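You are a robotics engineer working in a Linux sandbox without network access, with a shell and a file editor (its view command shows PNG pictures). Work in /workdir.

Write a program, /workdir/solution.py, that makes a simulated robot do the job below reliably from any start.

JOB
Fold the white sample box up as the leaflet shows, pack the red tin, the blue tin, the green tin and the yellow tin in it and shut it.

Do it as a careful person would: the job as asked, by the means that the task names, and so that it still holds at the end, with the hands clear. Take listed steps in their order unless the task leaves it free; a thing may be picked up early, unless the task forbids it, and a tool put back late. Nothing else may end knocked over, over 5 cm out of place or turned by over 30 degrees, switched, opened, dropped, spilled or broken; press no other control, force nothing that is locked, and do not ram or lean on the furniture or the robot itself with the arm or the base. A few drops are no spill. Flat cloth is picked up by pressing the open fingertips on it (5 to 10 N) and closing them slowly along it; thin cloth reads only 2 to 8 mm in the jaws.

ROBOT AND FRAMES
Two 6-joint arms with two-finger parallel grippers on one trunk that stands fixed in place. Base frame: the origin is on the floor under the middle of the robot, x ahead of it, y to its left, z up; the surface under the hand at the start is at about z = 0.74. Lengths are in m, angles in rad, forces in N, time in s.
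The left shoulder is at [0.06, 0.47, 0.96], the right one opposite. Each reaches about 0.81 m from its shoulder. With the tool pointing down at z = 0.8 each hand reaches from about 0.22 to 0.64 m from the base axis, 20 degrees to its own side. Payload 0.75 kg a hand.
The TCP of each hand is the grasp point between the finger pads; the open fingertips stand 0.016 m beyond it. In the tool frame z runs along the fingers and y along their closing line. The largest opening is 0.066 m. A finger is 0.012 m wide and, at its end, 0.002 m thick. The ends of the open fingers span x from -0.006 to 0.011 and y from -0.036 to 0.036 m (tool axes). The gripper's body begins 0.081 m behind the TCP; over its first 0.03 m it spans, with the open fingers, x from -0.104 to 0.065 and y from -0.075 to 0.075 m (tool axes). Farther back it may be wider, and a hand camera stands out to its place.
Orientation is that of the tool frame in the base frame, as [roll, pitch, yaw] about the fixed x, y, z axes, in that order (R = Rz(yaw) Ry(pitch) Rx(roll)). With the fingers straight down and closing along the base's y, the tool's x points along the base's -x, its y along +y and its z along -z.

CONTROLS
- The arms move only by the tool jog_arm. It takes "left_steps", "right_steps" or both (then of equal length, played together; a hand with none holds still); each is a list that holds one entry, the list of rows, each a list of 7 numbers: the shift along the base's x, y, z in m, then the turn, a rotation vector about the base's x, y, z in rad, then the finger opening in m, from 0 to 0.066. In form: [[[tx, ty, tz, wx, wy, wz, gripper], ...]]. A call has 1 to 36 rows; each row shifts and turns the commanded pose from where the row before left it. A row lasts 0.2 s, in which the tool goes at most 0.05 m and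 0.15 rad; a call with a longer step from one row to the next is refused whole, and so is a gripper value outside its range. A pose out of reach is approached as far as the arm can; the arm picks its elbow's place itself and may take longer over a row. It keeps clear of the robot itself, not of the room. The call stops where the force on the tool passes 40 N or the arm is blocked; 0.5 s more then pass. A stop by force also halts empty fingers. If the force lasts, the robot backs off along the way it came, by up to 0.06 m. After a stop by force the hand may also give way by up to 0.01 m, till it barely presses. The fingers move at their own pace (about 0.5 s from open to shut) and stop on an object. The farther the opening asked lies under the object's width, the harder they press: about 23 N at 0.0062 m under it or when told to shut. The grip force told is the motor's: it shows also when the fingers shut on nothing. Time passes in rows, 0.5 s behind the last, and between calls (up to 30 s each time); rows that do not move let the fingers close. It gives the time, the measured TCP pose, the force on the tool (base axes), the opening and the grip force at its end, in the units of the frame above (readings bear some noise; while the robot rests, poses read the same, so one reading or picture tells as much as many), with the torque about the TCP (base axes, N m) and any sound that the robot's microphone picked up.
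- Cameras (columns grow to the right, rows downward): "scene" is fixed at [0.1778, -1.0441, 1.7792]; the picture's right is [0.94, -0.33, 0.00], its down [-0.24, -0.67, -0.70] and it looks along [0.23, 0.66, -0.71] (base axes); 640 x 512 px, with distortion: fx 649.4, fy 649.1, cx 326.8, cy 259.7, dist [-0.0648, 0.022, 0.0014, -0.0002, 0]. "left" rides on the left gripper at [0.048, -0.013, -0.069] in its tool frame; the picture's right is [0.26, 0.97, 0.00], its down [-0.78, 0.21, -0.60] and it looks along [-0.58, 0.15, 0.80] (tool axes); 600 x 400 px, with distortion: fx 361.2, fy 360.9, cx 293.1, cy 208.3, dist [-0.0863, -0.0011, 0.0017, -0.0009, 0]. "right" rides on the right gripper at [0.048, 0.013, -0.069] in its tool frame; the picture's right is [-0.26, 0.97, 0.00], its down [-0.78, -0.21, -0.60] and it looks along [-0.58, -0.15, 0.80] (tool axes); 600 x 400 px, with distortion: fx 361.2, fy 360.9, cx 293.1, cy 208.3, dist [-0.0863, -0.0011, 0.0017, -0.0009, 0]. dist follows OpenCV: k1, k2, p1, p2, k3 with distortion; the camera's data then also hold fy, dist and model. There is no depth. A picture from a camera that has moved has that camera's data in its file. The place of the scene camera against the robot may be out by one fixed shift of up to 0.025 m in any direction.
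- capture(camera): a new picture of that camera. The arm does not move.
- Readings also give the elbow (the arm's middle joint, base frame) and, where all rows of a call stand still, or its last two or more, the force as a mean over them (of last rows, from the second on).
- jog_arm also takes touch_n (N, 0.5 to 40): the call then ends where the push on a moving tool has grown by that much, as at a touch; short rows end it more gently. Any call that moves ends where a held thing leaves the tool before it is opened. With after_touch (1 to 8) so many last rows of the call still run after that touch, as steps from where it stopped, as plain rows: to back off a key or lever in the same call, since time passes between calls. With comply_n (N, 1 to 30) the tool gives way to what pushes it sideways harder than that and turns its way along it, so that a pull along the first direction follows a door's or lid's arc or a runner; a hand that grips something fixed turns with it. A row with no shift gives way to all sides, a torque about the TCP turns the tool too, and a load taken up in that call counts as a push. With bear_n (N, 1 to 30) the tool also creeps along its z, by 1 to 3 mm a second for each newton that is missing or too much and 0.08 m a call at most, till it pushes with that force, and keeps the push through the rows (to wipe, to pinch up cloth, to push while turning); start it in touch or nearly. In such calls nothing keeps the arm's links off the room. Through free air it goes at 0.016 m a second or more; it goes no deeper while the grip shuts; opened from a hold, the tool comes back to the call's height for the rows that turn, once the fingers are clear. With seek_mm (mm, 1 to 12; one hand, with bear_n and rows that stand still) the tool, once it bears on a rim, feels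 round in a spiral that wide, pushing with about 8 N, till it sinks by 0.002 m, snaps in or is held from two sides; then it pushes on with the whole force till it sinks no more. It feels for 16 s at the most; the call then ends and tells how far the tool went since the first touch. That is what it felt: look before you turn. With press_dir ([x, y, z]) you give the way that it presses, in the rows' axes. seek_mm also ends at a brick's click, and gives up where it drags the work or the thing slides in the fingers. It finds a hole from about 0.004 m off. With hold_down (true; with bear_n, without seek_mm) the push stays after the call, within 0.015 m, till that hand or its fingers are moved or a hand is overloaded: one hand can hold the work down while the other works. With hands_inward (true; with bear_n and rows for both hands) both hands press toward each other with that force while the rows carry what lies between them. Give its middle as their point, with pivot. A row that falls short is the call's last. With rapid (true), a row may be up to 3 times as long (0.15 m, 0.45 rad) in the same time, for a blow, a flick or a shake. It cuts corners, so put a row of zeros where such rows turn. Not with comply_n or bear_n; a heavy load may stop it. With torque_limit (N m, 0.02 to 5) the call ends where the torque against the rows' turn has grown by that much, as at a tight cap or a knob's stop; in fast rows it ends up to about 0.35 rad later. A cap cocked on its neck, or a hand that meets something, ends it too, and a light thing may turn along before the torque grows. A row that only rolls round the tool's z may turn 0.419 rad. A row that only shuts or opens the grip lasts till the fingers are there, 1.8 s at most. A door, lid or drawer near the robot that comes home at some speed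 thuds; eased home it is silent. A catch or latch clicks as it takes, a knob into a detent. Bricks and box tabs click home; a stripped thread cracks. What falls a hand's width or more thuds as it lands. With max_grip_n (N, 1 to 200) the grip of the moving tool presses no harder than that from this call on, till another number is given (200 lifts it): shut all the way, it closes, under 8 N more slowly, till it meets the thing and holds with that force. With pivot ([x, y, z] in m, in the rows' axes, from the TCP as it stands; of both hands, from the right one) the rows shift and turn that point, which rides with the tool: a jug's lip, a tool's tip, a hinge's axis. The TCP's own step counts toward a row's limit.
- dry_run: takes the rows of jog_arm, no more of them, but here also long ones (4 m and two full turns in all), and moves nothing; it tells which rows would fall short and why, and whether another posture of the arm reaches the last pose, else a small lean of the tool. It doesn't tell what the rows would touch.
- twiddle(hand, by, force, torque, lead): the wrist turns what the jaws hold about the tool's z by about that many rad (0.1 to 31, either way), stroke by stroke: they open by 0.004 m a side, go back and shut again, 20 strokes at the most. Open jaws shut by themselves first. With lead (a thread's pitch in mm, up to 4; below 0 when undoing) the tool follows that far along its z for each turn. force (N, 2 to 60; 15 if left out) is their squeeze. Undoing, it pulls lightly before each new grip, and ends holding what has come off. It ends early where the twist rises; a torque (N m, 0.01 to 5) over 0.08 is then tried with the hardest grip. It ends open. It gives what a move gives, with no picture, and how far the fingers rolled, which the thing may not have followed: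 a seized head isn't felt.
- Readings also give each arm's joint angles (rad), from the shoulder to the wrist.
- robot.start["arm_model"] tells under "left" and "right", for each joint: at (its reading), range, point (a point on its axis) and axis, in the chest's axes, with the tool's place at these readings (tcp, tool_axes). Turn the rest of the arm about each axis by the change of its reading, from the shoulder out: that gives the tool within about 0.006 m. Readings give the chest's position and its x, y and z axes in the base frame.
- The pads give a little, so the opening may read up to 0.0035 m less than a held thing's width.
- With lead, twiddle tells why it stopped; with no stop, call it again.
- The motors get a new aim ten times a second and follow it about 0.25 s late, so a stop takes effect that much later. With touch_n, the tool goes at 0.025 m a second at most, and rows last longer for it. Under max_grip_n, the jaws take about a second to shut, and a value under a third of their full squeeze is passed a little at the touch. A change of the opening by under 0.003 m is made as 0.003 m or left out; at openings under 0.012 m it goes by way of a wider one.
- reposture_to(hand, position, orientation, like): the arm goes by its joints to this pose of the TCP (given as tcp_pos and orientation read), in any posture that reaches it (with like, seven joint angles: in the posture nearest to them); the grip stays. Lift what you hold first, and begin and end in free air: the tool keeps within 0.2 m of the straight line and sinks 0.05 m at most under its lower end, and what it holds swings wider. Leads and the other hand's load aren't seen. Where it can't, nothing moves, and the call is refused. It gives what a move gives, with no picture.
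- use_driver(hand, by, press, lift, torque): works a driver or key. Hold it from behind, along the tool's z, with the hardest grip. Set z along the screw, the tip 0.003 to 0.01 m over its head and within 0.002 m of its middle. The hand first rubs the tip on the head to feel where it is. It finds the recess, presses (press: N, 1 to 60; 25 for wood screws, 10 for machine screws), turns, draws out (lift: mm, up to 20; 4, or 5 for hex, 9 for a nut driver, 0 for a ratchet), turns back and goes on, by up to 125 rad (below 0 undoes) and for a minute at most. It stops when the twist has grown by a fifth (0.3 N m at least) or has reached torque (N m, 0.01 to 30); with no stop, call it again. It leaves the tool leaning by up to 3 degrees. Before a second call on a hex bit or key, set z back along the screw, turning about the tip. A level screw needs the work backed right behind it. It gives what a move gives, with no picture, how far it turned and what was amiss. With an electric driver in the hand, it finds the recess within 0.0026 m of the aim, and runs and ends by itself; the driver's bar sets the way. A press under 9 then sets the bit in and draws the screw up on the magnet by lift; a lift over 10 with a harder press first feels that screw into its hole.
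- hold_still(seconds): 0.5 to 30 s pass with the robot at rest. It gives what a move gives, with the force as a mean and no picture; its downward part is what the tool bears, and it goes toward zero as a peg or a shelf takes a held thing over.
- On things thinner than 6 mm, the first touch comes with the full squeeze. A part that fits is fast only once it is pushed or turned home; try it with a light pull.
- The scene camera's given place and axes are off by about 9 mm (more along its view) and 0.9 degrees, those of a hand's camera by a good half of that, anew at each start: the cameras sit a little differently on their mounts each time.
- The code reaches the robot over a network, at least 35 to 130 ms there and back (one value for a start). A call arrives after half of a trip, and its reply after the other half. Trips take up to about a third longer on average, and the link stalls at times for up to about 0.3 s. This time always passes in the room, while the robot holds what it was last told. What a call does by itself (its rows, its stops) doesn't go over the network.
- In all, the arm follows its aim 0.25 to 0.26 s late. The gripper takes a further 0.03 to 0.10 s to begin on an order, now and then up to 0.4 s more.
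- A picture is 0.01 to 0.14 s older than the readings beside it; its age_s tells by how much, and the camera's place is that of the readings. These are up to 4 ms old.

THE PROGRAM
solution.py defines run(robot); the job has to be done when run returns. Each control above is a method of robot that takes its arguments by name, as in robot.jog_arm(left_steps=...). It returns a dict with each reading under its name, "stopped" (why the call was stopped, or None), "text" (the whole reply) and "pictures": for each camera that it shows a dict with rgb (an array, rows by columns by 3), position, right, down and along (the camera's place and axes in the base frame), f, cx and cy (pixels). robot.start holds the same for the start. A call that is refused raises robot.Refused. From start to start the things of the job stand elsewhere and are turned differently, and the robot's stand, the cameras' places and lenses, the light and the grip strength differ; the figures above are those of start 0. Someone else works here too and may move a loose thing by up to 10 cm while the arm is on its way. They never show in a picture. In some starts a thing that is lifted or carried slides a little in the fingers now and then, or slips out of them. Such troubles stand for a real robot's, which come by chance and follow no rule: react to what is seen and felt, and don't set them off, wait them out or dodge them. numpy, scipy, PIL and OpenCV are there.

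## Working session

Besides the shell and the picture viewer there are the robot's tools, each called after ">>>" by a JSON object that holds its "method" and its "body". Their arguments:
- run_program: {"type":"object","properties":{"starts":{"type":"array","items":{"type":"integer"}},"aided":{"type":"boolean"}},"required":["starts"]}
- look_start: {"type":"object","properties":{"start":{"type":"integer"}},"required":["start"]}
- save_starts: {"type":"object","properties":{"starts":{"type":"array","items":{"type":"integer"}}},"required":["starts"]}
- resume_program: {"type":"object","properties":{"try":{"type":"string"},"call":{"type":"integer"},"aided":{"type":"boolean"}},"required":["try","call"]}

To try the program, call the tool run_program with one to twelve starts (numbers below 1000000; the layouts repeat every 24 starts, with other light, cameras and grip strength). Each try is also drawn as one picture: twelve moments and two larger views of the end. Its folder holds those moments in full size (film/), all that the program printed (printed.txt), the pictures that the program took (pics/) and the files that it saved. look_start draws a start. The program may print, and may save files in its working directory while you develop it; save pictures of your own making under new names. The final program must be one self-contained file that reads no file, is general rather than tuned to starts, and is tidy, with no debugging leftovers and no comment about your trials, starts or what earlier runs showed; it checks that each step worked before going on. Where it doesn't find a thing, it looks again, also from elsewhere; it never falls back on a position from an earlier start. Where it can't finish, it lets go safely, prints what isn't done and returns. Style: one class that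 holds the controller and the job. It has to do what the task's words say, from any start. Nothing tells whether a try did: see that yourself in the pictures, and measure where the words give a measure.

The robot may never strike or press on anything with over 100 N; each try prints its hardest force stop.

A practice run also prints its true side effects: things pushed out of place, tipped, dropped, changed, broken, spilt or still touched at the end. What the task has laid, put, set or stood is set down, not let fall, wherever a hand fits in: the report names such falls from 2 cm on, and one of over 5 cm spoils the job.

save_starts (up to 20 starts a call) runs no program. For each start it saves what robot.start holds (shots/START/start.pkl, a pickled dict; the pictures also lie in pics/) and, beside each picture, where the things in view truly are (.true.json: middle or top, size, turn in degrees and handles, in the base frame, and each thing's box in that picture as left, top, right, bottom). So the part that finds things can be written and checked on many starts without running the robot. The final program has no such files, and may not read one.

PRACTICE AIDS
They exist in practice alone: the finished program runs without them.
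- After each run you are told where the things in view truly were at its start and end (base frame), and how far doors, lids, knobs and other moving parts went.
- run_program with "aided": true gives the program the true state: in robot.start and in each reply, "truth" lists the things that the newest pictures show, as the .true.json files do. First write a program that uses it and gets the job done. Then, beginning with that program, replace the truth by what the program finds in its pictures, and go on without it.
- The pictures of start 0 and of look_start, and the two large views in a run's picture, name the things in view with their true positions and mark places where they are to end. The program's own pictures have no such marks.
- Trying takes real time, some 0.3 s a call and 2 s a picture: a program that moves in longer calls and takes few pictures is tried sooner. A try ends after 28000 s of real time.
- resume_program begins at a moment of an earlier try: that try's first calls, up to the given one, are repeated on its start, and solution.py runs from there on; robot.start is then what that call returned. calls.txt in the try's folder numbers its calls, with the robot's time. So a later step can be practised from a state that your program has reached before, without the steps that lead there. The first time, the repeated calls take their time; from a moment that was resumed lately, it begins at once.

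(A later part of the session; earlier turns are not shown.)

View /workdir/v/a.png

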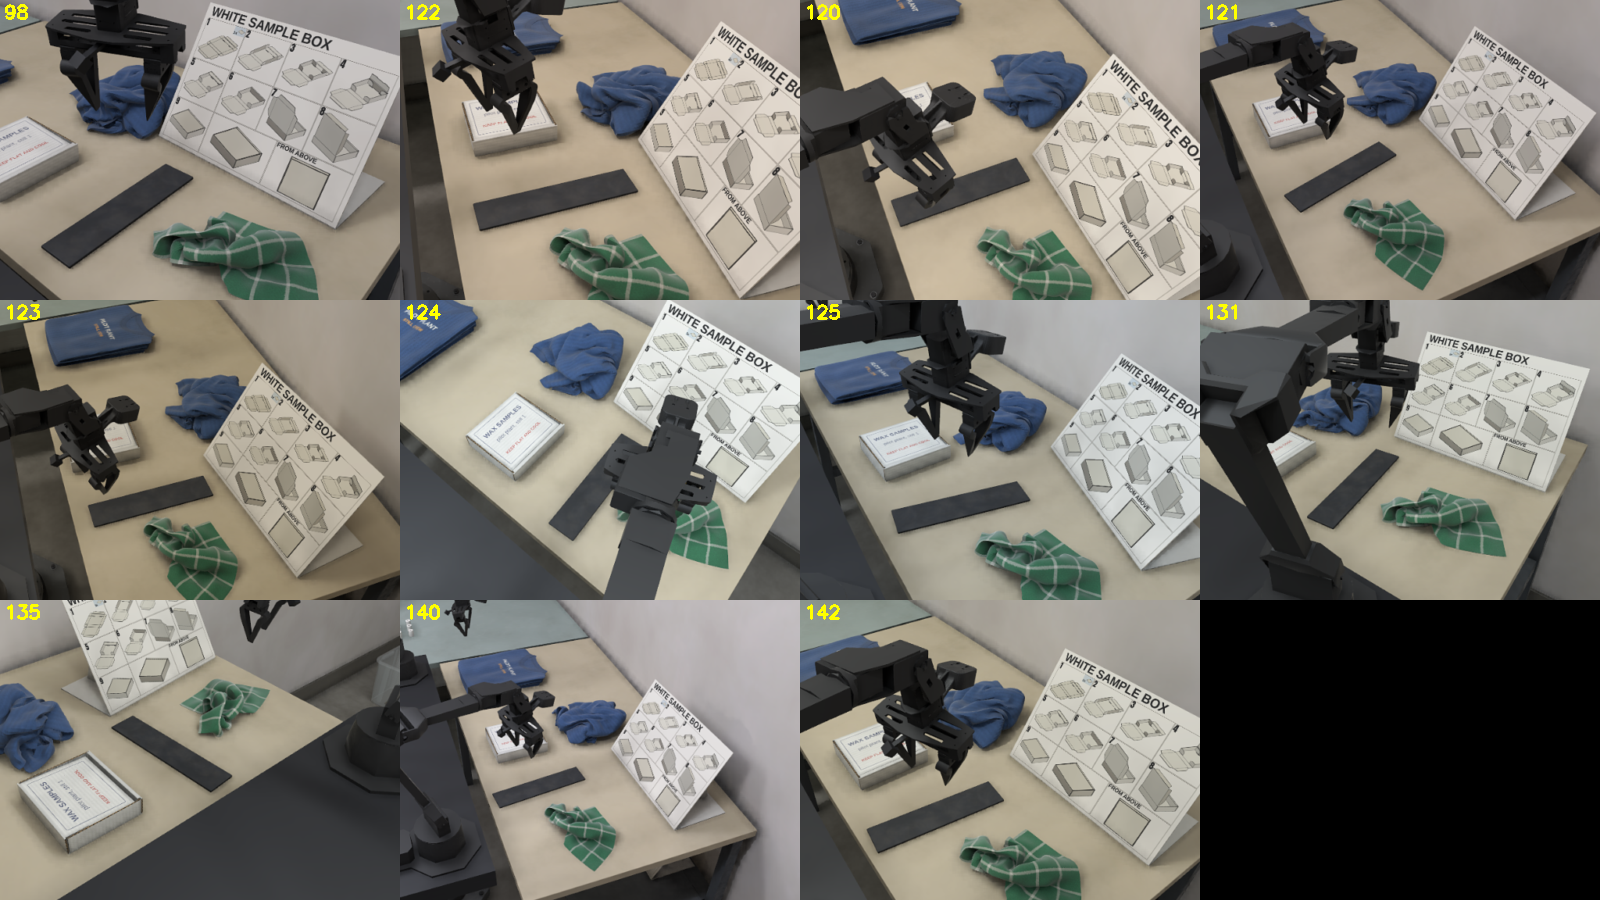

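>>> {"method": "run_program", "body": {"starts": [126,127,128,170,129,130,132,194,133,134,136,218]}}

```text
start 126: the program ran to its end; ended at 1807 s after 489 calls; force stops 1, the hardest at 40 N; side effects: none; picture: runs/097_start126/film.png
truly, at the start (base frame, m): white sample box middle [0.435, 0.024, 0.741], turned 12.0 degrees; red tin middle [0.367, -0.236, 0.754], turned -109.0 degrees; white sample box inside top [0.435, 0.026, 0.743], turned 12.0 degrees; blue tin middle [0.445, -0.246, 0.754], turned -100.0 degrees; green tin middle [0.522, -0.257, 0.754], turned -91.0 degrees; yellow tin middle [0.599, -0.267, 0.754], turned -82.0 degrees; tin carrier middle [0.483, -0.252, 0.743], turned -97.0 degrees; white sample box left front ear middle [0.347, -0.098, 0.741], turned to -0.0 degrees (shut 90.0, open 0.0); green cloth middle [0.46, -0.464, 0.758], its own corners [[0.438, -0.356, 0.741], [0.443, -0.473, 0.745], [0.451, -0.629, 0.741], [0.55, -0.396, 0.741]], 38% lying open; white sample box inner wall middle [0.465, -0.119, 0.741], turned to -0.0 degrees (shut 90.0, open 0.0); white sample box wall top middle [0.46, -0.097, 0.741], turned to -0.0 degrees (shut 90.0, open 0.0); white sample box left side middle [0.326, 0.002, 0.741], turned to 0.0 degrees (shut 90.0, open 0.0); white sample box front wall middle [0.456, -0.075, 0.741], turned to -0.0 degrees (shut 90.0, open 0.0); white sample box left back ear middle [0.307, 0.101, 0.741], turned to 0.0 degrees (shut 90.0, open 0.0); white sample box back wall middle [0.415, 0.124, 0.741], turned to -0.0 degrees (shut 90.0, open 0.0); white sample box left lid wing middle [0.296, 0.2, 0.741], turned to 0.0 degrees (shut 90.0, open 0.0)
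truly, at the end (base frame, m): white sample box inside top [0.394, 0.0, 0.743], turned 0.0 degrees; green cloth middle [0.46, -0.464, 0.758], its own corners [[0.438, -0.356, 0.741], [0.443, -0.473, 0.745], [0.451, -0.629, 0.741], [0.55, -0.396, 0.741]], 38% lying open; folded blue t-shirt middle [0.487, 0.473, 0.769], turned -89.0 degrees; folded blue t-shirt middle [0.492, 0.477, 0.749], turned -91.0 degrees; tin carrier middle [0.483, -0.252, 0.743], turned -97.0 degrees; white sample box wall top middle [0.394, -0.08, 0.781], turned to 80.3 degrees (shut 90.0, open 0.0); white sample box back wall middle [0.393, 0.081, 0.761], turned to 86.9 degrees (shut 90.0, open 0.0); white sample box front wall middle [0.394, -0.084, 0.761], turned to 89.3 degrees (shut 90.0, open 0.0); white sample box inner wall middle [0.394, -0.077, 0.763], turned to 98.5 degrees (shut 90.0, open 0.0); white sample box lid flap middle [0.394, -0.072, 0.76], turned to 84.5 degrees (shut 90.0, open 0.0)
truly, parts that move: white sample box left front ear turns from 90 (shut) to 0 (open) degrees: -0 at the start, -41.3 to 141.3 on the way, 89.5 at the end; white sample box inner wall turns from 90 (shut) to 0 (open) degrees: -0 at the start, -0 to 107.3 on the way, 98.5 at the end; white sample box wall top turns from 90 (shut) to 0 (open) degrees: -0 at the start, -0 to 97 on the way, 80.3 at the end; white sample box left side turns from 90 (shut) to 0 (open) degrees: 0 at the start, 0 to 149.6 on the way, 90.1 at the end; white sample box front wall turns from 90 (shut) to 0 (open) degrees: -0 at the start, -0 to 90.6 on the way, 89.3 at the end; white sample box left back ear turns from 90 (shut) to 0 (open) degrees: 0 at the start, -41.3 to 141.7 on the way, 89.3 at the end; white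 sample box back wall turns from 90 (shut) to 0 (open) degrees: -0 at the start, -0 to 90.7 on the way, 86.9 at the end; white sample box left lid wing turns from 90 (shut) to 0 (open) degrees: 0 at the start, 0 to 159.6 on the way, 90.4 at the end
The box is folded, packed and shut.

start 127: the program ran to its end; ended at 1775 s after 474 calls; force stops 0; side effects: none; picture: runs/097_start127/film.png
truly, at the start (base frame, m): white sample box middle [0.433, 0.072, 0.741], turned 1.0 degrees; red tin middle [0.402, -0.24, 0.754], turned -100.0 degrees; white sample box inside top [0.433, 0.074, 0.743], turned 1.0 degrees; blue tin middle [0.479, -0.237, 0.754], turned -91.0 degrees; green tin middle [0.557, -0.234, 0.754], turned -82.0 degrees; yellow tin middle [0.635, -0.231, 0.754], turned -73.0 degrees; white sample box left side middle [0.321, 0.07, 0.741], turned to 0.0 degrees (shut 90.0, open 0.0); white sample box left front ear middle [0.324, -0.032, 0.741], turned to -0.0 degrees (shut 90.0, open 0.0); white sample box left back ear middle [0.32, 0.17, 0.741], turned to 0.0 degrees (shut 90.0, open 0.0); white sample box front wall middle [0.435, -0.029, 0.741], turned to -0.0 degrees (shut 90.0, open 0.0); white sample box back wall middle [0.43, 0.174, 0.741], turned to -0.0 degrees (shut 90.0, open 0.0); white sample box wall top middle [0.436, -0.052, 0.741], turned to -0.0 degrees (shut 90.0, open 0.0); white sample box inner wall middle [0.436, -0.074, 0.741], turned to -0.0 degrees (shut 90.0, open 0.0); white sample box right side middle [0.544, 0.075, 0.741], turned to 0.0 degrees (shut 90.0, open 0.0); green cloth middle [0.51, -0.414, 0.758], its own corners [[0.488, -0.306, 0.741], [0.493, -0.423, 0.745], [0.501,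 -0.579, 0.741], [0.6, -0.346, 0.741]], 38% lying open; white sample box left lid wing middle [0.326, 0.27, 0.741], turned to 0.0 degrees (shut 90.0, open 0.0)
truly, at the end (base frame, m): white sample box inside top [0.392, 0.003, 0.743], turned 1.0 degrees; green cloth middle [0.51, -0.414, 0.758], its own corners [[0.488, -0.306, 0.741], [0.493, -0.423, 0.745], [0.501, -0.579, 0.741], [0.6, -0.346, 0.741]], 38% lying open; folded blue t-shirt middle [0.537, 0.522, 0.769], turned -89.0 degrees; folded blue t-shirt middle [0.542, 0.527, 0.749], turned -91.0 degrees; tin carrier middle [0.518, -0.235, 0.743], turned -88.0 degrees; white sample box wall top middle [0.394, -0.077, 0.781], turned to 80.6 degrees (shut 90.0, open 0.0); white sample box back wall middle [0.39, 0.084, 0.761], turned to 86.9 degrees (shut 90.0, open 0.0); white sample box front wall middle [0.394, -0.08, 0.761], turned to 89.3 degrees (shut 90.0, open 0.0); white sample box inner wall middle [0.393, -0.073, 0.762], turned to 98.2 degrees (shut 90.0, open 0.0); white sample box lid flap middle [0.393, -0.069, 0.76], turned to 84.4 degrees (shut 90.0, open 0.0)
truly, parts that move: white sample box left side turns from 90 (shut) to 0 (open) degrees: 0 at the start, 0 to 149.7 on the way, 90.1 at the end; white sample box left front ear turns from 90 (shut) to 0 (open) degrees: -0 at the start, -41.3 to 141 on the way, 89.5 at the end; white sample box left back ear turns from 90 (shut) to 0 (open) degrees: 0 at the start, -41.3 to 141.7 on the way, 89.3 at the end; white sample box front wall turns from 90 (shut) to 0 (open) degrees: -0 at the start, -0 to 90.6 on the way, 89.3 at the end; white sample box back wall turns from 90 (shut) to 0 (open) degrees: -0 at the start, -0.1 to 90.7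 on the way, 86.9 at the end; white sample box wall top turns from 90 (shut) to 0 (open) degrees: -0 at the start, -0 to 97.5 on the way, 80.6 at the end; white sample box inner wall turns from 90 (shut) to 0 (open) degrees: -0 at the start, -0 to 107.1 on the way, 98.2 at the end; white sample box right side turns from 90 (shut) to 0 (open) degrees: 0 at the start, 0 to 144.1 on the way, 90 at the end
The box is folded, packed and shut.

start 128: the program ran to its end; ended at 1764 s after 467 calls; force stops 0; side effects: none; picture: runs/097_start128/film.png
truly, at the start (base frame, m): white sample box middle [0.403, -0.034, 0.741], turned 12.0 degrees; red tin middle [0.358, -0.271, 0.754], turned -98.0 degrees; white sample box inside top [0.403, -0.032, 0.743], turned 12.0 degrees; blue tin middle [0.436, -0.266, 0.754], turned -89.0 degrees; green tin middle [0.514, -0.261, 0.754], turned -80.0 degrees; yellow tin middle [0.592, -0.256, 0.754], turned -71.0 degrees; white sample box back wall middle [0.382, 0.065, 0.741], turned to -0.0 degrees (shut 90.0, open 0.0); white sample box left back ear middle [0.274, 0.041, 0.741], turned to 0.0 degrees (shut 90.0, open 0.0); white sample box left side middle [0.295, -0.058, 0.741], turned to 0.0 degrees (shut 90.0, open 0.0); green cloth middle [0.46, -0.464, 0.758], its own corners [[0.438, -0.356, 0.741], [0.443, -0.473, 0.745], [0.451, -0.629, 0.741], [0.55, -0.396, 0.741]], 38% lying open; white sample box lid middle [0.362, 0.159, 0.741], turned to -0.0 degrees (shut 90.0, open 0.0); white sample box left lid wing middle [0.262, 0.14, 0.741], turned to 0.0 degrees (shut 90.0, open 0.0); white sample box right back ear middle [0.49, 0.088, 0.741], turned to 0.0 degrees (shut 90.0, open 0.0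); white sample box right side middle [0.512, -0.011, 0.741], turned to 0.0 degrees (shut 90.0, open 0.0); white sample box right lid wing middle [0.46, 0.183, 0.741], turned to 0.0 degrees (shut 90.0, open 0.0); tin carrier middle [0.475, -0.264, 0.743], turned -86.0 degrees
truly, at the end (base frame, m): white sample box inside top [0.393, 0.003, 0.743], turned 1.0 degrees; folded blue t-shirt middle [0.487, 0.473, 0.769], turned -89.0 degrees; green cloth middle [0.46, -0.464, 0.758], its own corners [[0.438, -0.356, 0.741], [0.443, -0.473, 0.745], [0.451, -0.629, 0.741], [0.55, -0.396, 0.741]], 38% lying open; folded blue t-shirt middle [0.492, 0.477, 0.749], turned -91.0 degrees; tin carrier middle [0.475, -0.264, 0.743], turned -86.0 degrees; white sample box wall top middle [0.394, -0.077, 0.781], turned to 80.7 degrees (shut 90.0, open 0.0); white sample box back wall middle [0.392, 0.084, 0.761], turned to 86.9 degrees (shut 90.0, open 0.0); white sample box front wall middle [0.394, -0.081, 0.761], turned to 89.3 degrees (shut 90.0, open 0.0); white sample box inner wall middle [0.394, -0.074, 0.762], turned to 98.1 degrees (shut 90.0, open 0.0); white sample box lid flap middle [0.394, -0.069, 0.76], turned to 84.5 degrees (shut 90.0, open 0.0)
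truly, parts that move: white sample box back wall turns from 90 (shut) to 0 (open) degrees: -0 at the start, -0 to 90.7 on the way, 86.9 at the end; white sample box left back ear turns from 90 (shut) to 0 (open) degrees: 0 at the start, -41 to 141.4 on the way, 89.3 at the end; white sample box left side turns from 90 (shut) to 0 (open) degrees: 0 at the start, 0 to 149.5 on the way, 90 at the end; white sample box lid turns from 90 (shut) to 0 (open) degrees: -0 at the start, -0 to 95 on the way, 95 at the end; white sample box left lid wing turns from 90 (shut) to 0 (open) degrees: 0 at the start, 0 to 160.6 on the way, 89.1 at the end; white sample box right back ear turns from 90 (shut) to 0 (open) degrees: 0 at the start, -36.6 to 142.2 on the way, 89.3 at the end; white sample box right side turns from 90 (shut) to 0 (open) degrees: 0 at the start, 0 to 142.1 on the way, 90 at the end; white sample box right lid wing turns from 90 (shut) to 0 (open) degrees: 0 at the start, 0 to 172 on the way, 92.6 at the end
The box is folded, packed and shut.

start 170: the program ran to its end; ended at 1993 s after 559 calls; force stops 0; side effects: none; picture: runs/097_start170/film.png
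truly, at the start (base frame, m): white sample box middle [0.471, -0.059, 0.745], turned -4.0 degrees; red tin middle [0.319, -0.265, 0.754], turned -101.0 degrees; white sample box inside top [0.471, -0.057, 0.747], turned -4.0 degrees; blue tin middle [0.397, -0.264, 0.754], turned -92.0 degrees; green tin middle [0.474, -0.263, 0.754], turned -83.0 degrees; yellow tin middle [0.552, -0.262, 0.754], turned -74.0 degrees; white sample box left back ear middle [0.368, 0.049, 0.743], turned to -0.0 degrees (shut 90.0, open 0.0); white sample box left side middle [0.36, -0.051, 0.742], turned to 0.0 degrees (shut 90.0, open 0.0); white sample box back wall middle [0.479, 0.042, 0.746], turned to -0.6 degrees (shut 90.0, open 0.0); tin carrier middle [0.436, -0.264, 0.743], turned -89.0 degrees; white sample box left lid wing middle [0.385, 0.148, 0.742], turned to 0.1 degrees (shut 90.0, open 0.0); white sample box left front ear middle [0.353, -0.153, 0.742], turned to 0.6 degrees (shut 90.0, open 0.0); white sample box inner wall middle [0.46, -0.205, 0.746], turned to 0.3 degrees (shut 90.0, open 0.0); white sample box lid middle [0.486, 0.138, 0.745], turned to 0.0 degrees (shut 90.0, open 0.0); white sample box front wall middle [0.464, -0.16, 0.745], turned to 0.8 degrees (shut 90.0, open 0.0); green cloth middle [0.46, -0.464, 0.758], its own corners [[0.438, -0.356, 0.741], [0.443, -0.473, 0.745], [0.451, -0.629, 0.741], [0.55, -0.396, 0.741]], 38% lying open
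truly, at the end (base frame, m): white sample box inside top [0.396, -0.003, 0.743], turned 0.0 degrees; folded blue t-shirt middle [0.487, 0.473, 0.769], turned -89.0 degrees; green cloth middle [0.46, -0.464, 0.758], its own corners [[0.438, -0.356, 0.741], [0.443, -0.473, 0.745], [0.451, -0.629, 0.741], [0.55, -0.396, 0.741]], 38% lying open; tin carrier middle [0.436, -0.264, 0.743], turned -89.0 degrees; folded blue t-shirt middle [0.492, 0.477, 0.749], turned -91.0 degrees; white sample box wall top middle [0.395, -0.083, 0.781], turned to 80.7 degrees (shut 90.0, open 0.0); white sample box front wall middle [0.395, -0.086, 0.761], turned to 89.3 degrees (shut 90.0, open 0.0); white sample box inner wall middle [0.395, -0.079, 0.762], turned to 98.1 degrees (shut 90.0, open 0.0); white sample box back wall middle [0.396, 0.078, 0.761], turned to 87.0 degrees (shut 90.0, open 0.0); white sample box lid flap middle [0.395, -0.074, 0.759], turned to 84.2 degrees (shut 90.0, open 0.0)
truly, parts that move: white sample box left back ear turns from 90 (shut) to 0 (open) degrees: -0 at the start, -40.8 to 141.9 on the way, 89.3 at the end; white sample box left side turns from 90 (shut) to 0 (open) degrees: 0 at the start, 0 to 148.8 on the way, 90 at the end; white sample box back wall turns from 90 (shut) to 0 (open) degrees: -0.6 at the start, -0.9 to 90.7 on the way, 87 at the end; white sample box left lid wing turns from 90 (shut) to 0 (open) degrees: 0.1 at the start, 0.1 to 156.4 on the way, 89.8 at the end; white sample box left front ear turns from 90 (shut) to 0 (open) degrees: 0.6 at the start, -40.8 to 140.9 on the way, 89.5 at the end; white sample box inner wall turns from 90 (shut) to 0 (open) degrees: 0.3 at the start, -1.4 to 110.3 on the way, 98.1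 at the end; white sample box lid turns from 90 (shut) to 0 (open) degrees: 0 at the start, -0.1 to 95.3 on the way, 95.3 at the end; white sample box front wall turns from 90 (shut) to 0 (open) degrees: 0.8 at the start, -0 to 90.4 on the way, 89.3 at the end
The box is folded, packed and shut.

start 129: the program ran to its end; ended at 1863 s after 488 calls; force stops 0; side effects: none; picture: runs/097_start129/film.png
truly, at the start (base frame, m): white sample box middle [0.477, 0.01, 0.741], turned -22.0 degrees; red tin middle [0.429, -0.239, 0.754], turned -103.0 degrees; white sample box inside top [0.477, 0.011, 0.743], turned -22.0 degrees; blue tin middle [0.507, -0.24, 0.754], turned -94.0 degrees; green tin middle [0.585, -0.241, 0.754], turned -85.0 degrees; yellow tin middle [0.663, -0.242, 0.754], turned -76.0 degrees; white sample box left side middle [0.374, 0.051, 0.741], turned to 0.0 degrees (shut 90.0, open 0.0); white sample box left front ear middle [0.336, -0.044, 0.741], turned to 0.0 degrees (shut 90.0, open 0.0); white sample box left back ear middle [0.411, 0.144, 0.741], turned to 0.0 degrees (shut 90.0, open 0.0); green cloth middle [0.56, -0.464, 0.758], its own corners [[0.538, -0.356, 0.741], [0.543, -0.473, 0.745], [0.551, -0.629, 0.741], [0.65, -0.395, 0.741]], 38% lying open; white sample box front wall middle [0.439, -0.084, 0.741], turned to -0.0 degrees (shut 90.0, open 0.0); white sample box back wall middle [0.514, 0.104, 0.741], turned to -0.0 degrees (shut 90.0, open 0.0); tin carrier middle [0.546, -0.24, 0.743], turned -91.0 degrees; white sample box wall top middle [0.431, -0.105, 0.741], turned to -0.0 degrees (shut 90.0, open 0.0); white sample box inner wall middle [0.422, -0.126, 0.741], turned to -0.0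 degrees (shut 90.0, open 0.0); white sample box left lid wing middle [0.456, 0.233, 0.741], turned to 0.0 degrees (shut 90.0, open 0.0)
truly, at the end (base frame, m): white sample box inside top [0.388, 0.003, 0.743], turned 3.0 degrees; green cloth middle [0.56, -0.464, 0.758], its own corners [[0.538, -0.356, 0.741], [0.543, -0.473, 0.745], [0.551, -0.629, 0.741], [0.65, -0.395, 0.741]], 38% lying open; folded blue t-shirt middle [0.586, 0.473, 0.769], turned -89.0 degrees; tin carrier middle [0.546, -0.24, 0.743], turned -91.0 degrees; folded blue t-shirt middle [0.592, 0.477, 0.749], turned -91.0 degrees; white sample box wall top middle [0.392, -0.077, 0.781], turned to 80.0 degrees (shut 90.0, open 0.0); white sample box back wall middle [0.384, 0.084, 0.761], turned to 87.0 degrees (shut 90.0, open 0.0); white sample box front wall middle [0.392, -0.08, 0.761], turned to 89.3 degrees (shut 90.0, open 0.0); white sample box inner wall middle [0.392, -0.073, 0.763], turned to 98.8 degrees (shut 90.0, open 0.0); white sample box lid flap middle [0.392, -0.069, 0.76], turned to 84.3 degrees (shut 90.0, open 0.0)
truly, parts that move: white sample box left side turns from 90 (shut) to 0 (open) degrees: 0 at the start, 0 to 149.2 on the way, 90 at the end; white sample box left front ear turns from 90 (shut) to 0 (open) degrees: 0 at the start, -40.7 to 141.3 on the way, 89.5 at the end; white sample box left back ear turns from 90 (shut) to 0 (open) degrees: 0 at the start, -40.7 to 142.6 on the way, 89.3 at the end; white sample box front wall turns from 90 (shut) to 0 (open) degrees: -0 at the start, -0 to 90.7 on the way, 89.3 at the end; white sample box back wall turns from 90 (shut) to 0 (open) degrees: -0 at the start, -0 to 90.7 on the way, 87 at the end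; white sample box wall top turns from 90 (shut) to 0 (open) degrees: -0 at the start, -0 to 96.7 on the way, 80 at the end; white sample box inner wall turns from 90 (shut) to 0 (open) degrees: -0 at the start, -0 to 107.2 on the way, 98.8 at the end; white sample box left lid wing turns from 90 (shut) to 0 (open) degrees: 0 at the start, 0 to 172 on the way, 98.1 at the end
The box is folded, packed and shut.

start 130: the program ran to its end; ended at 1691 s after 459 calls; force stops 0; side effects: none; picture: runs/097_start130/film.png
truly, at the start (base frame, m): white sample box middle [0.436, -0.009, 0.741], turned 18.0 degrees; red tin middle [0.339, -0.298, 0.754], turned -96.0 degrees; white sample box inside top [0.436, -0.007, 0.743], turned 18.0 degrees; blue tin middle [0.416, -0.29, 0.754], turned -87.0 degrees; green tin middle [0.494, -0.281, 0.754], turned -78.0 degrees; yellow tin middle [0.572, -0.273, 0.754], turned -69.0 degrees; green cloth middle [0.46, -0.464, 0.758], its own corners [[0.438, -0.356, 0.741], [0.443, -0.473, 0.745], [0.451, -0.629, 0.741], [0.55, -0.396, 0.741]], 38% lying open; tin carrier middle [0.455, -0.285, 0.743], turned -84.0 degrees; white sample box left back ear middle [0.3, 0.054, 0.741], turned to 0.0 degrees (shut 90.0, open 0.0); white sample box left side middle [0.33, -0.042, 0.741], turned to 0.0 degrees (shut 90.0, open 0.0); white sample box back wall middle [0.406, 0.088, 0.741], turned to -0.0 degrees (shut 90.0, open 0.0); white sample box left lid wing middle [0.279, 0.151, 0.741], turned to 0.0 degrees (shut 90.0, open 0.0); white sample box left front ear middle [0.362, -0.14, 0.741], turned to -0.0 degrees (shut 90.0, open 0.0); white sample box lid middle [0.377, 0.179, 0.741], turned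 to -0.0 degrees (shut 90.0, open 0.0); white sample box front wall middle [0.467, -0.105, 0.741], turned to -0.0 degrees (shut 90.0, open 0.0); white sample box wall top middle [0.474, -0.127, 0.741], turned to -0.0 degrees (shut 90.0, open 0.0)
truly, at the end (base frame, m): white sample box inside top [0.407, -0.001, 0.743], turned 2.0 degrees; folded blue t-shirt middle [0.487, 0.473, 0.769], turned -89.0 degrees; green cloth middle [0.46, -0.464, 0.758], its own corners [[0.438, -0.356, 0.741], [0.443, -0.473, 0.745], [0.451, -0.629, 0.741], [0.55, -0.396, 0.741]], 38% lying open; folded blue t-shirt middle [0.492, 0.477, 0.749], turned -91.0 degrees; tin carrier middle [0.455, -0.285, 0.743], turned -84.0 degrees; white sample box wall top middle [0.41, -0.081, 0.781], turned to 80.3 degrees (shut 90.0, open 0.0); white sample box back wall middle [0.403, 0.08, 0.761], turned to 86.9 degrees (shut 90.0, open 0.0); white sample box front wall middle [0.41, -0.084, 0.761], turned to 89.3 degrees (shut 90.0, open 0.0); white sample box inner wall middle [0.41, -0.077, 0.763], turned to 98.5 degrees (shut 90.0, open 0.0); white sample box lid flap middle [0.409, -0.072, 0.762], turned to 85.0 degrees (shut 90.0, open 0.0)
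truly, parts that move: white sample box left back ear turns from 90 (shut) to 0 (open) degrees: 0 at the start, -41.5 to 142 on the way, 89.3 at the end; white sample box left side turns from 90 (shut) to 0 (open) degrees: 0 at the start, 0 to 149.5 on the way, 90.1 at the end; white sample box back wall turns from 90 (shut) to 0 (open) degrees: -0 at the start, -0 to 90.7 on the way, 86.9 at the end; white sample box left lid wing turns from 90 (shut) to 0 (open) degrees: 0 at the start, 0 to 172 on the way, 94.8 at the end; white sample box left front ear turns from 90 (shut) to 0 (open) degrees: -0 at the start, -41.5 to 140.4 on the way, 89.5 at the end; white sample box lid turns from 90 (shut) to 0 (open) degrees: -0 at the start, -0 to 94.4 on the way, 94.4 at the end; white sample box front wall turns from 90 (shut) to 0 (open) degrees: -0 at the start, -0 to 90.6 on the way, 89.3 at the end; white sample box wall top turns from 90 (shut) to 0 (open) degrees: -0 at the start, -0 to 98 on the way, 80.3 at the end
The box is folded, packed and shut.

start 132: the program ran to its end; ended at 1750 s after 466 calls; force stops 0; side effects: none; picture: runs/097_start132/film.png
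truly, at the start (base frame, m): white sample box middle [0.365, -0.014, 0.741], turned -7.0 degrees; red tin middle [0.348, -0.279, 0.754], turned -93.0 degrees; white sample box inside top [0.365, -0.012, 0.743], turned -7.0 degrees; blue tin middle [0.425, -0.267, 0.754], turned -84.0 degrees; green tin middle [0.502, -0.255, 0.754], turned -75.0 degrees; yellow tin middle [0.579, -0.244, 0.754], turned -66.0 degrees; white sample box left side middle [0.254, 0.0, 0.741], turned to 0.0 degrees (shut 90.0, open 0.0); white sample box left front ear middle [0.242, -0.101, 0.741], turned to 0.0 degrees (shut 90.0, open 0.0); white sample box left back ear middle [0.267, 0.1, 0.741], turned to 0.0 degrees (shut 90.0, open 0.0); white sample box front wall middle [0.352, -0.114, 0.741], turned to -0.0 degrees (shut 90.0, open 0.0); white sample box back wall middle [0.377, 0.087, 0.741], turned to -0.0 degrees (shut 90.0, open 0.0); white sample box wall top middle [0.349, -0.137, 0.741], turned to -0.0 degrees (shut 90.0, open 0.0); white sample box inner wall middle [0.346, -0.159, 0.741], turned to -0.0 degrees (shut 90.0, open 0.0); green cloth middle [0.46, -0.464, 0.758], its own corners [[0.438, -0.356, 0.741], [0.443, -0.473, 0.745], [0.451, -0.629, 0.741], [0.55, -0.396, 0.741]], 38% lying open; white sample box right side middle [0.475, -0.027, 0.741], turned to 0.0 degrees (shut 90.0, open 0.0); white sample box right front ear middle [0.462, -0.129, 0.741], turned to -0.0 degrees (shut 90.0, open 0.0)
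truly, at the end (base frame, m): white sample box inside top [0.397, -0.001, 0.743], turned 1.0 degrees; folded blue t-shirt middle [0.487, 0.473, 0.769], turned -89.0 degrees; green cloth middle [0.46, -0.464, 0.758], its own corners [[0.438, -0.356, 0.741], [0.443, -0.473, 0.745], [0.451, -0.629, 0.741], [0.55, -0.396, 0.741]], 38% lying open; folded blue t-shirt middle [0.492, 0.477, 0.749], turned -91.0 degrees; tin carrier middle [0.463, -0.261, 0.743], turned -81.0 degrees; white sample box wall top middle [0.398, -0.082, 0.781], turned to 80.3 degrees (shut 90.0, open 0.0); white sample box front wall middle [0.398, -0.085, 0.761], turned to 89.3 degrees (shut 90.0, open 0.0); white sample box back wall middle [0.395, 0.08, 0.761], turned to 86.8 degrees (shut 90.0, open 0.0); white sample box inner wall middle [0.398, -0.078, 0.763], turned to 98.5 degrees (shut 90.0, open 0.0); white sample box lid flap middle [0.398, -0.073, 0.765], turned to 85.9 degrees (shut 90.0, open 0.0)
truly, parts that move: white sample box left side turns from 90 (shut) to 0 (open) degrees: 0 at the start, 0 to 152 on the way, 90.2 at the end; white sample box left front ear turns from 90 (shut) to 0 (open) degrees: 0 at the start, -46.6 to 142 on the way, 89.5 at the end; white sample box left back ear turns from 90 (shut) to 0 (open) degrees: 0 at the start, -46.6 to 141.8 on the way, 89.3 at the end; white sample box front wall turns from 90 (shut) to 0 (open) degrees: -0 at the start, -0 to 90.3 on the way, 89.3 at the end; white sample box back wall turns from 90 (shut) to 0 (open) degrees: -0 at the start, -0 to 90.7 on the way, 86.8 at the end; white sample box wall top turns from 90 (shut) to 0 (open) degrees: -0 at the start, -0 to 98.2 on the way, 80.3 at the end; white sample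 box inner wall turns from 90 (shut) to 0 (open) degrees: -0 at the start, -0 to 110.1 on the way, 98.5 at the end; white sample box right side turns from 90 (shut) to 0 (open) degrees: 0 at the start, 0 to 144.5 on the way, 90.1 at the end
The box is folded, packed and shut.

start 194: the program ran to its end; ended at 1992 s after 552 calls; force stops 0; side effects: none; picture: runs/097_start194/film.png
truly, at the start (base frame, m): white sample box middle [0.471, -0.059, 0.745], turned -4.0 degrees; red tin middle [0.319, -0.265, 0.754], turned -101.0 degrees; white sample box inside top [0.471, -0.057, 0.747], turned -4.0 degrees; blue tin middle [0.397, -0.264, 0.754], turned -92.0 degrees; green tin middle [0.475, -0.263, 0.754], turned -83.0 degrees; yellow tin middle [0.553, -0.262, 0.754], turned -74.0 degrees; tin carrier middle [0.436, -0.264, 0.743], turned -89.0 degrees; green cloth middle [0.46, -0.464, 0.758], its own corners [[0.438, -0.356, 0.741], [0.443, -0.473, 0.745], [0.451, -0.629, 0.741], [0.55, -0.395, 0.741]], 38% lying open; white sample box left side middle [0.36, -0.051, 0.742], turned to 0.0 degrees (shut 90.0, open 0.0); white sample box left back ear middle [0.368, 0.05, 0.743], turned to -0.0 degrees (shut 90.0, open 0.0); white sample box inner wall middle [0.46, -0.205, 0.746], turned to 0.3 degrees (shut 90.0, open 0.0); white sample box left front ear middle [0.353, -0.153, 0.742], turned to 0.6 degrees (shut 90.0, open 0.0); white sample box wall top middle [0.462, -0.183, 0.746], turned to 0.4 degrees (shut 90.0, open 0.0); white sample box left lid wing middle [0.385, 0.148, 0.742], turned to 0.1 degrees (shut 90.0, open 0.0); white sample box back wall middle [0.479, 0.042, 0.746], turned to -0.6 degrees (shut 90.0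, open 0.0); white sample box front wall middle [0.464, -0.16, 0.745], turned to 0.8 degrees (shut 90.0, open 0.0)
truly, at the end (base frame, m): white sample box inside top [0.398, -0.002, 0.743], turned 0.0 degrees; green cloth middle [0.46, -0.464, 0.758], its own corners [[0.438, -0.356, 0.741], [0.443, -0.473, 0.745], [0.451, -0.629, 0.741], [0.55, -0.395, 0.741]], 38% lying open; folded blue t-shirt middle [0.486, 0.473, 0.769], turned -89.0 degrees; tin carrier middle [0.436, -0.264, 0.743], turned -89.0 degrees; folded blue t-shirt middle [0.492, 0.477, 0.749], turned -91.0 degrees; white sample box wall top middle [0.398, -0.083, 0.781], turned to 79.6 degrees (shut 90.0, open 0.0); white sample box front wall middle [0.398, -0.086, 0.761], turned to 89.3 degrees (shut 90.0, open 0.0); white sample box inner wall middle [0.398, -0.079, 0.763], turned to 99.1 degrees (shut 90.0, open 0.0); white sample box back wall middle [0.399, 0.079, 0.761], turned to 86.9 degrees (shut 90.0, open 0.0); white sample box lid flap middle [0.398, -0.074, 0.759], turned to 84.0 degrees (shut 90.0, open 0.0)
truly, parts that move: white sample box left side turns from 90 (shut) to 0 (open) degrees: 0 at the start, 0 to 149.4 on the way, 90 at the end; white sample box left back ear turns from 90 (shut) to 0 (open) degrees: -0 at the start, -41.8 to 142 on the way, 89.3 at the end; white sample box inner wall turns from 90 (shut) to 0 (open) degrees: 0.3 at the start, -0.3 to 108.2 on the way, 99.1 at the end; white sample box left front ear turns from 90 (shut) to 0 (open) degrees: 0.6 at the start, -41.8 to 140.8 on the way, 89.5 at the end; white sample box wall top turns from 90 (shut) to 0 (open) degrees: 0.4 at the start, -0.1 to 97 on the way, 79.6 at the end; white sample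 box left lid wing turns from 90 (shut) to 0 (open) degrees: 0.1 at the start, 0.1 to 160.7 on the way, 91.4 at the end; white sample box back wall turns from 90 (shut) to 0 (open) degrees: -0.6 at the start, -1.1 to 90.7 on the way, 86.9 at the end; white sample box front wall turns from 90 (shut) to 0 (open) degrees: 0.8 at the start, 0 to 90.6 on the way, 89.3 at the end
The box is folded, packed and shut.

start 133: the program ran to its end; ended at 1816 s after 474 calls; force stops 0; side effects: none; picture: runs/097_start133/film.png
truly, at the start (base frame, m): white sample box middle [0.487, -0.006, 0.741], turned -3.0 degrees; red tin middle [0.633, -0.277, 0.754], turned 69.0 degrees; white sample box inside top [0.487, -0.004, 0.743], turned -3.0 degrees; blue tin middle [0.556, -0.265, 0.754], turned 78.0 degrees; green tin middle [0.478, -0.253, 0.754], turned 87.0 degrees; yellow tin middle [0.401, -0.241, 0.754], turned 96.0 degrees; white sample box left back ear middle [0.381, 0.1, 0.741], turned to 0.0 degrees (shut 90.0, open 0.0); white sample box left side middle [0.376, 0.0, 0.741], turned to 0.0 degrees (shut 90.0, open 0.0); white sample box back wall middle [0.492, 0.095, 0.741], turned to -0.0 degrees (shut 90.0, open 0.0); white sample box left lid wing middle [0.395, 0.199, 0.741], turned to 0.0 degrees (shut 90.0, open 0.0); white sample box left front ear middle [0.371, -0.103, 0.741], turned to -0.0 degrees (shut 90.0, open 0.0); white sample box lid middle [0.497, 0.191, 0.741], turned to -0.0 degrees (shut 90.0, open 0.0); white sample box front wall middle [0.482, -0.107, 0.741], turned to -0.0 degrees (shut 90.0, open 0.0); white sample box wall top middle [0.481, -0.13, 0.741], turned to -0.0 degrees (shut 90.0, open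 0.0); white sample box inner wall middle [0.48, -0.152, 0.741], turned to -0.0 degrees (shut 90.0, open 0.0); white sample box right back ear middle [0.603, 0.089, 0.741], turned to 0.0 degrees (shut 90.0, open 0.0)
truly, at the end (base frame, m): white sample box inside top [0.398, -0.005, 0.743], turned 0.0 degrees; tin carrier middle [0.517, -0.259, 0.743], turned 81.0 degrees; green cloth middle [0.56, -0.464, 0.758], its own corners [[0.538, -0.356, 0.741], [0.543, -0.473, 0.745], [0.551, -0.629, 0.741], [0.65, -0.396, 0.741]], 38% lying open; folded blue t-shirt middle [0.587, 0.472, 0.769], turned -89.0 degrees; folded blue t-shirt middle [0.592, 0.477, 0.749], turned -91.0 degrees; white sample box wall top middle [0.398, -0.085, 0.781], turned to 81.0 degrees (shut 90.0, open 0.0); white sample box front wall middle [0.398, -0.089, 0.761], turned to 89.3 degrees (shut 90.0, open 0.0); white sample box inner wall middle [0.398, -0.081, 0.762], turned to 97.8 degrees (shut 90.0, open 0.0); white sample box back wall middle [0.397, 0.076, 0.761], turned to 87.0 degrees (shut 90.0, open 0.0); white sample box lid flap middle [0.398, -0.077, 0.759], turned to 84.0 degrees (shut 90.0, open 0.0)
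truly, parts that move: white sample box left back ear turns from 90 (shut) to 0 (open) degrees: 0 at the start, -41.1 to 142 on the way, 89.3 at the end; white sample box left side turns from 90 (shut) to 0 (open) degrees: 0 at the start, 0 to 149.8 on the way, 90.2 at the end; white sample box back wall turns from 90 (shut) to 0 (open) degrees: -0 at the start, -0 to 90.6 on the way, 87 at the end; white sample box left lid wing turns from 90 (shut) to 0 (open) degrees: 0 at the start, 0 to 172 on the way, 98.1 at the end; white sample box left front ear turns from 90 (shut) to 0 (open) degrees: -0 at the start, -41.1 to 140.7 on the way, 89.5 at the end; white sample box lid turns from 90 (shut) to 0 (open) degrees: -0 at the start, -0 to 95.5 on the way, 95.5 at the end; white sample box front wall turns from 90 (shut) to 0 (open) degrees: -0 at the start, -0 to 89.9 on the way, 89.3 at the end; white sample box wall top turns from 90 (shut) to 0 (open) degrees: -0 at the start, -0 to 97.9 on the way, 81 at the end
The box is folded, packed and shut.

start 134: the program ran to its end; ended at 1762 s after 468 calls; force stops 0; side effects: none; picture: runs/097_start134/film.png
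truly, at the start (base frame, m): white sample box middle [0.395, 0.016, 0.741], turned 19.0 degrees; red tin middle [0.36, -0.218, 0.754], turned -108.0 degrees; white sample box inside top [0.394, 0.018, 0.743], turned 19.0 degrees; blue tin middle [0.438, -0.226, 0.754], turned -99.0 degrees; green tin middle [0.515, -0.234, 0.754], turned -90.0 degrees; yellow tin middle [0.593, -0.243, 0.754], turned -81.0 degrees; green cloth middle [0.46, -0.414, 0.758], its own corners [[0.438, -0.306, 0.741], [0.443, -0.423, 0.745], [0.451, -0.579, 0.741], [0.55, -0.345, 0.741]], 38% lying open; tin carrier middle [0.477, -0.23, 0.743], turned -96.0 degrees; white sample box left side middle [0.289, -0.02, 0.741], turned to 0.0 degrees (shut 90.0, open 0.0); white sample box left back ear middle [0.257, 0.076, 0.741], turned to 0.0 degrees (shut 90.0, open 0.0); white sample box inner wall middle [0.442, -0.123, 0.741], turned to 0.0 degrees (shut 90.0, open 0.0); white sample box back wall middle [0.362, 0.112, 0.741], turned to -0.0 degrees (shut 90.0, open 0.0); white sample box wall top middle [0.434, -0.101, 0.741], turned to 0.0 degrees (shut 90.0, open 0.0); white sample box left front ear middle [0.322, -0.117, 0.741], turned to 0.0 degrees (shut 90.0, open 0.0); white sample box left lid wing middle [0.234, 0.173, 0.741], turned to 0.0 degrees (shut 90.0, open 0.0); white sample box front wall middle [0.427, -0.08, 0.741], turned to -0.0 degrees (shut 90.0, open 0.0)
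truly, at the end (base frame, m): white sample box inside top [0.389, 0.001, 0.743], turned 0.0 degrees; green cloth middle [0.46, -0.414, 0.758], its own corners [[0.438, -0.306, 0.741], [0.443, -0.423, 0.745], [0.451, -0.579, 0.741], [0.55, -0.345, 0.741]], 38% lying open; folded blue t-shirt middle [0.486, 0.523, 0.769], turned -89.0 degrees; folded blue t-shirt middle [0.492, 0.527, 0.749], turned -91.0 degrees; tin carrier middle [0.477, -0.23, 0.743], turned -96.0 degrees; white sample box wall top middle [0.389, -0.079, 0.781], turned to 80.6 degrees (shut 90.0, open 0.0); white sample box back wall middle [0.389, 0.082, 0.761], turned to 86.9 degrees (shut 90.0, open 0.0); white sample box front wall middle [0.389, -0.082, 0.761], turned to 89.3 degrees (shut 90.0, open 0.0); white sample box inner wall middle [0.389, -0.075, 0.762], turned to 98.2 degrees (shut 90.0, open 0.0); white sample box lid flap middle [0.389, -0.071, 0.759], turned to 84.2 degrees (shut 90.0, open 0.0)
truly, parts that move: white sample box left side turns from 90 (shut) to 0 (open) degrees: 0 at the start, 0 to 150.8 on the way, 90.2 at the end; white sample box left back ear turns from 90 (shut) to 0 (open) degrees: 0 at the start, -42.3 to 142 on the way, 89.3 at the end; white sample box inner wall turns from 90 (shut) to 0 (open) degrees: 0 at the start, 0 to 109.5 on the way, 98.2 at the end; white sample box back wall turns from 90 (shut) to 0 (open) degrees: -0 at the start, -0 to 90.7 on the way, 86.9 at the end; white sample box wall top turns from 90 (shut) to 0 (open) degrees: 0 at the start, 0 to 97.6 on the way, 80.6 at the end; white sample box left front ear turns from 90 (shut) to 0 (open) degrees: 0 at the start, -42.3 to 140.7 on the way, 89.5 at the end; white sample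 box left lid wing turns from 90 (shut) to 0 (open) degrees: 0 at the start, 0 to 159.4 on the way, 91.3 at the end; white sample box front wall turns from 90 (shut) to 0 (open) degrees: -0 at the start, -0 to 90.4 on the way, 89.3 at the end
The box is folded, packed and shut.

start 136: the program ran to its end; ended at 1809 s after 476 calls; force stops 0; side effects: none; picture: runs/097_start136/film.png
truly, at the start (base frame, m): white sample box middle [0.406, 0.062, 0.742], turned -46.0 degrees; red tin middle [0.301, -0.256, 0.754], turned -100.0 degrees; white sample box inside top [0.407, 0.063, 0.744], turned -46.0 degrees; blue tin middle [0.379, -0.253, 0.754], turned -91.0 degrees; green tin middle [0.457, -0.25, 0.754], turned -82.0 degrees; yellow tin middle [0.535, -0.247, 0.754], turned -73.0 degrees; white sample box front wall middle [0.333, -0.009, 0.742], turned to -0.0 degrees (shut 90.0, open 0.0); white sample box wall top middle [0.317, -0.025, 0.742], turned to 0.0 degrees (shut 90.0, open 0.0); white sample box inner wall middle [0.301, -0.041, 0.742], turned to 0.0 degrees (shut 90.0, open 0.0); white sample box left front ear middle [0.255, 0.069, 0.742], turned to 0.1 degrees (shut 90.0, open 0.0); white sample box left side middle [0.328, 0.141, 0.742], turned to 0.0 degrees (shut 90.0, open 0.0); white sample box right front ear middle [0.41, -0.089, 0.742], turned to -0.0 degrees (shut 90.0, open 0.0); white sample box right side middle [0.483, -0.018, 0.743], turned to -0.0 degrees (shut 90.0, open 0.0); white sample box back wall middle [0.478, 0.133, 0.742], turned to 0.1 degrees (shut 90.0, open 0.0); white sample box left back ear middle [0.4, 0.211, 0.742], turned to -0.0 degrees (shut 90.0, open 0.0); tin carrier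 middle [0.418, -0.252, 0.743], turned -88.0 degrees
truly, at the end (base frame, m): white sample box inside top [0.403, -0.005, 0.743], turned 1.0 degrees; folded blue t-shirt middle [0.487, 0.473, 0.769], turned -89.0 degrees; green cloth middle [0.46, -0.464, 0.758], its own corners [[0.438, -0.356, 0.741], [0.443, -0.473, 0.745], [0.451, -0.629, 0.741], [0.55, -0.396, 0.741]], 38% lying open; tin carrier middle [0.418, -0.251, 0.743], turned -88.0 degrees; folded blue t-shirt middle [0.492, 0.477, 0.749], turned -91.0 degrees; white sample box wall top middle [0.404, -0.085, 0.781], turned to 80.5 degrees (shut 90.0, open 0.0); white sample box front wall middle [0.404, -0.089, 0.761], turned to 89.3 degrees (shut 90.0, open 0.0); white sample box inner wall middle [0.404, -0.082, 0.762], turned to 98.3 degrees (shut 90.0, open 0.0); white sample box back wall middle [0.402, 0.076, 0.761], turned to 87.0 degrees (shut 90.0, open 0.0); white sample box lid flap middle [0.404, -0.077, 0.759], turned to 84.0 degrees (shut 90.0, open 0.0); leaflet middle [0.713, -0.393, 0.873], turned -89.0 degrees
truly, parts that move: white sample box front wall turns from 90 (shut) to 0 (open) degrees: -0 at the start, -0 to 90.4 on the way, 89.3 at the end; white sample box wall top turns from 90 (shut) to 0 (open) degrees: 0 at the start, 0 to 98.3 on the way, 80.5 at the end; white sample box inner wall turns from 90 (shut) to 0 (open) degrees: 0 at the start, 0 to 110.2 on the way, 98.3 at the end; white sample box left front ear turns from 90 (shut) to 0 (open) degrees: 0.1 at the start, -45.1 to 141.2 on the way, 89.5 at the end; white sample box left side turns from 90 (shut) to 0 (open) degrees: 0 at the start, 0 to 151.5 on the way, 90.2 at the end; white sample box right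 front ear turns from 90 (shut) to 0 (open) degrees: -0 at the start, -34.7 to 147.3 on the way, 89.5 at the end; white sample box right side turns from 90 (shut) to 0 (open) degrees: -0 at the start, -0 to 143.8 on the way, 90.2 at the end; white sample box back wall turns from 90 (shut) to 0 (open) degrees: 0.1 at the start, -0 to 90.7 on the way, 87 at the end
The box is folded, packed and shut.

start 218: the program ran to its end; ended at 2110 s after 591 calls; force stops 0; side effects: none; picture: runs/097_start218/film.png
truly, at the start (base frame, m): white sample box middle [0.471, -0.059, 0.745], turned -4.0 degrees; red tin middle [0.319, -0.265, 0.754], turned -101.0 degrees; white sample box inside top [0.471, -0.057, 0.747], turned -4.0 degrees; blue tin middle [0.397, -0.264, 0.754], turned -92.0 degrees; green tin middle [0.474, -0.263, 0.754], turned -83.0 degrees; yellow tin middle [0.552, -0.262, 0.754], turned -74.0 degrees; white sample box left side middle [0.36, -0.051, 0.742], turned to 0.0 degrees (shut 90.0, open 0.0); white sample box left back ear middle [0.368, 0.049, 0.743], turned to -0.0 degrees (shut 90.0, open 0.0); white sample box left front ear middle [0.353, -0.153, 0.742], turned to 0.6 degrees (shut 90.0, open 0.0); white sample box left lid wing middle [0.385, 0.148, 0.742], turned to 0.1 degrees (shut 90.0, open 0.0); white sample box back wall middle [0.479, 0.042, 0.746], turned to -0.6 degrees (shut 90.0, open 0.0); white sample box front wall middle [0.464, -0.16, 0.745], turned to 0.8 degrees (shut 90.0, open 0.0); white sample box wall top middle [0.462, -0.183, 0.746], turned to 0.4 degrees (shut 90.0, open 0.0); white sample box lid middle [0.486, 0.138, 0.745], turned to 0.0 degrees (shut 90.0, open 0.0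); green cloth middle [0.46, -0.464, 0.758], its own corners [[0.438, -0.356, 0.741], [0.443, -0.473, 0.745], [0.451, -0.629, 0.741], [0.55, -0.396, 0.741]], 38% lying open; white sample box inner wall middle [0.46, -0.205, 0.746], turned to 0.3 degrees (shut 90.0, open 0.0)
truly, at the end (base frame, m): white sample box middle [0.4, -0.006, 0.741], turned -1.0 degrees; white sample box inside top [0.4, -0.005, 0.743], turned -1.0 degrees; folded blue t-shirt middle [0.487, 0.473, 0.769], turned -89.0 degrees; green cloth middle [0.46, -0.464, 0.758], its own corners [[0.438, -0.356, 0.741], [0.443, -0.473, 0.745], [0.451, -0.629, 0.741], [0.55, -0.396, 0.741]], 38% lying open; folded blue t-shirt middle [0.492, 0.477, 0.749], turned -91.0 degrees; tin carrier middle [0.436, -0.264, 0.743], turned -89.0 degrees; white sample box wall top middle [0.4, -0.085, 0.781], turned to 79.9 degrees (shut 90.0, open 0.0); white sample box front wall middle [0.4, -0.088, 0.761], turned to 89.3 degrees (shut 90.0, open 0.0); white sample box inner wall middle [0.4, -0.081, 0.763], turned to 98.9 degrees (shut 90.0, open 0.0); white sample box back wall middle [0.401, 0.076, 0.761], turned to 87.0 degrees (shut 90.0, open 0.0); white sample box lid flap middle [0.4, -0.076, 0.759], turned to 84.2 degrees (shut 90.0, open 0.0)
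truly, parts that move: white sample box left side turns from 90 (shut) to 0 (open) degrees: 0 at the start, 0 to 149.9 on the way, 90.2 at the end; white sample box left back ear turns from 90 (shut) to 0 (open) degrees: -0 at the start, -41.4 to 142 on the way, 89.3 at the end; white sample box left front ear turns from 90 (shut) to 0 (open) degrees: 0.6 at the start, -41.4 to 140.6 on the way, 89.5 at the end; white sample box left lid wing turns from 90 (shut) to 0 (open) degrees: 0.1 at the start, 0.1 to 172 on the way, 98.9 at the end; white sample box back wall turns from 90 (shut) to 0 (open) degrees: -0.6 at the start, -1 to 90.6 on the way, 87 at the end; white sample box front wall turns from 90 (shut) to 0 (open) degrees: 0.8 at the start, 0 to 90.5 on the way, 89.3 at the end; white sample box wall top turns from 90 (shut) to 0 (open) degrees: 0.4 at the start, -0.7 to 98.1 on the way, 79.9 at the end; white sample box lid turns from 90 (shut) to 0 (open) degrees: 0 at the start, -0.2 to 95.2 on the way, 95.2 at the end
The box is folded, packed and shut.
```

```bash
cd /workdir && cmp solution.py old/tidy4.py && python3 - <<'E'
import cv2,numpy as np,glob
S=(126,127,128,170,129,130,132,194,133,134,136,218)
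I=[];J=[]
for s in S:
    i=cv2.resize(cv2.imread(sorted(glob.glob(f'runs/097_start{s}/film/*'))[-1])[:,60:580],(400,308),interpolation=cv2.INTER_AREA)
    cv2.putText(i,str(s),(4,18),0,.6,(0,255,255),2); I.append(i)
    best=None
    for p in sorted(glob.glob(f'runs/097_start{s}/pics/*.png'))[-14:]:
        im=cv2.imread(p); h=cv2.cvtColor(im,cv2.COLOR_BGR2HSV)
        m=lambda lo,hi,sat:((h[...,0]>=lo)&(h[...,0]<=hi)&(h[...,1]>sat)&(h[...,2]>60)).sum()
        ok=min(m(0,6,130)+m(172,180,130),m(18,30,170))
        if ok>350: best=p
    j=cv2.resize(cv2.imread(best),(400,267),interpolation=cv2.INTER_AREA); cv2.putText(j,f"{s} {best.split('/')[-1]}",(4,18),0,.55,(0,255,255),2); J.append(j)
cv2.imwrite('v/a.png',np.vstack([np.hstack(I[k:k+4]) for k in range(0,12,4)]))
cv2.imwrite('v/b.png',np.vstack([np.hstack(J[k:k+4]) for k in range(0,12,4)]))
E
```

```text
(no output)
```

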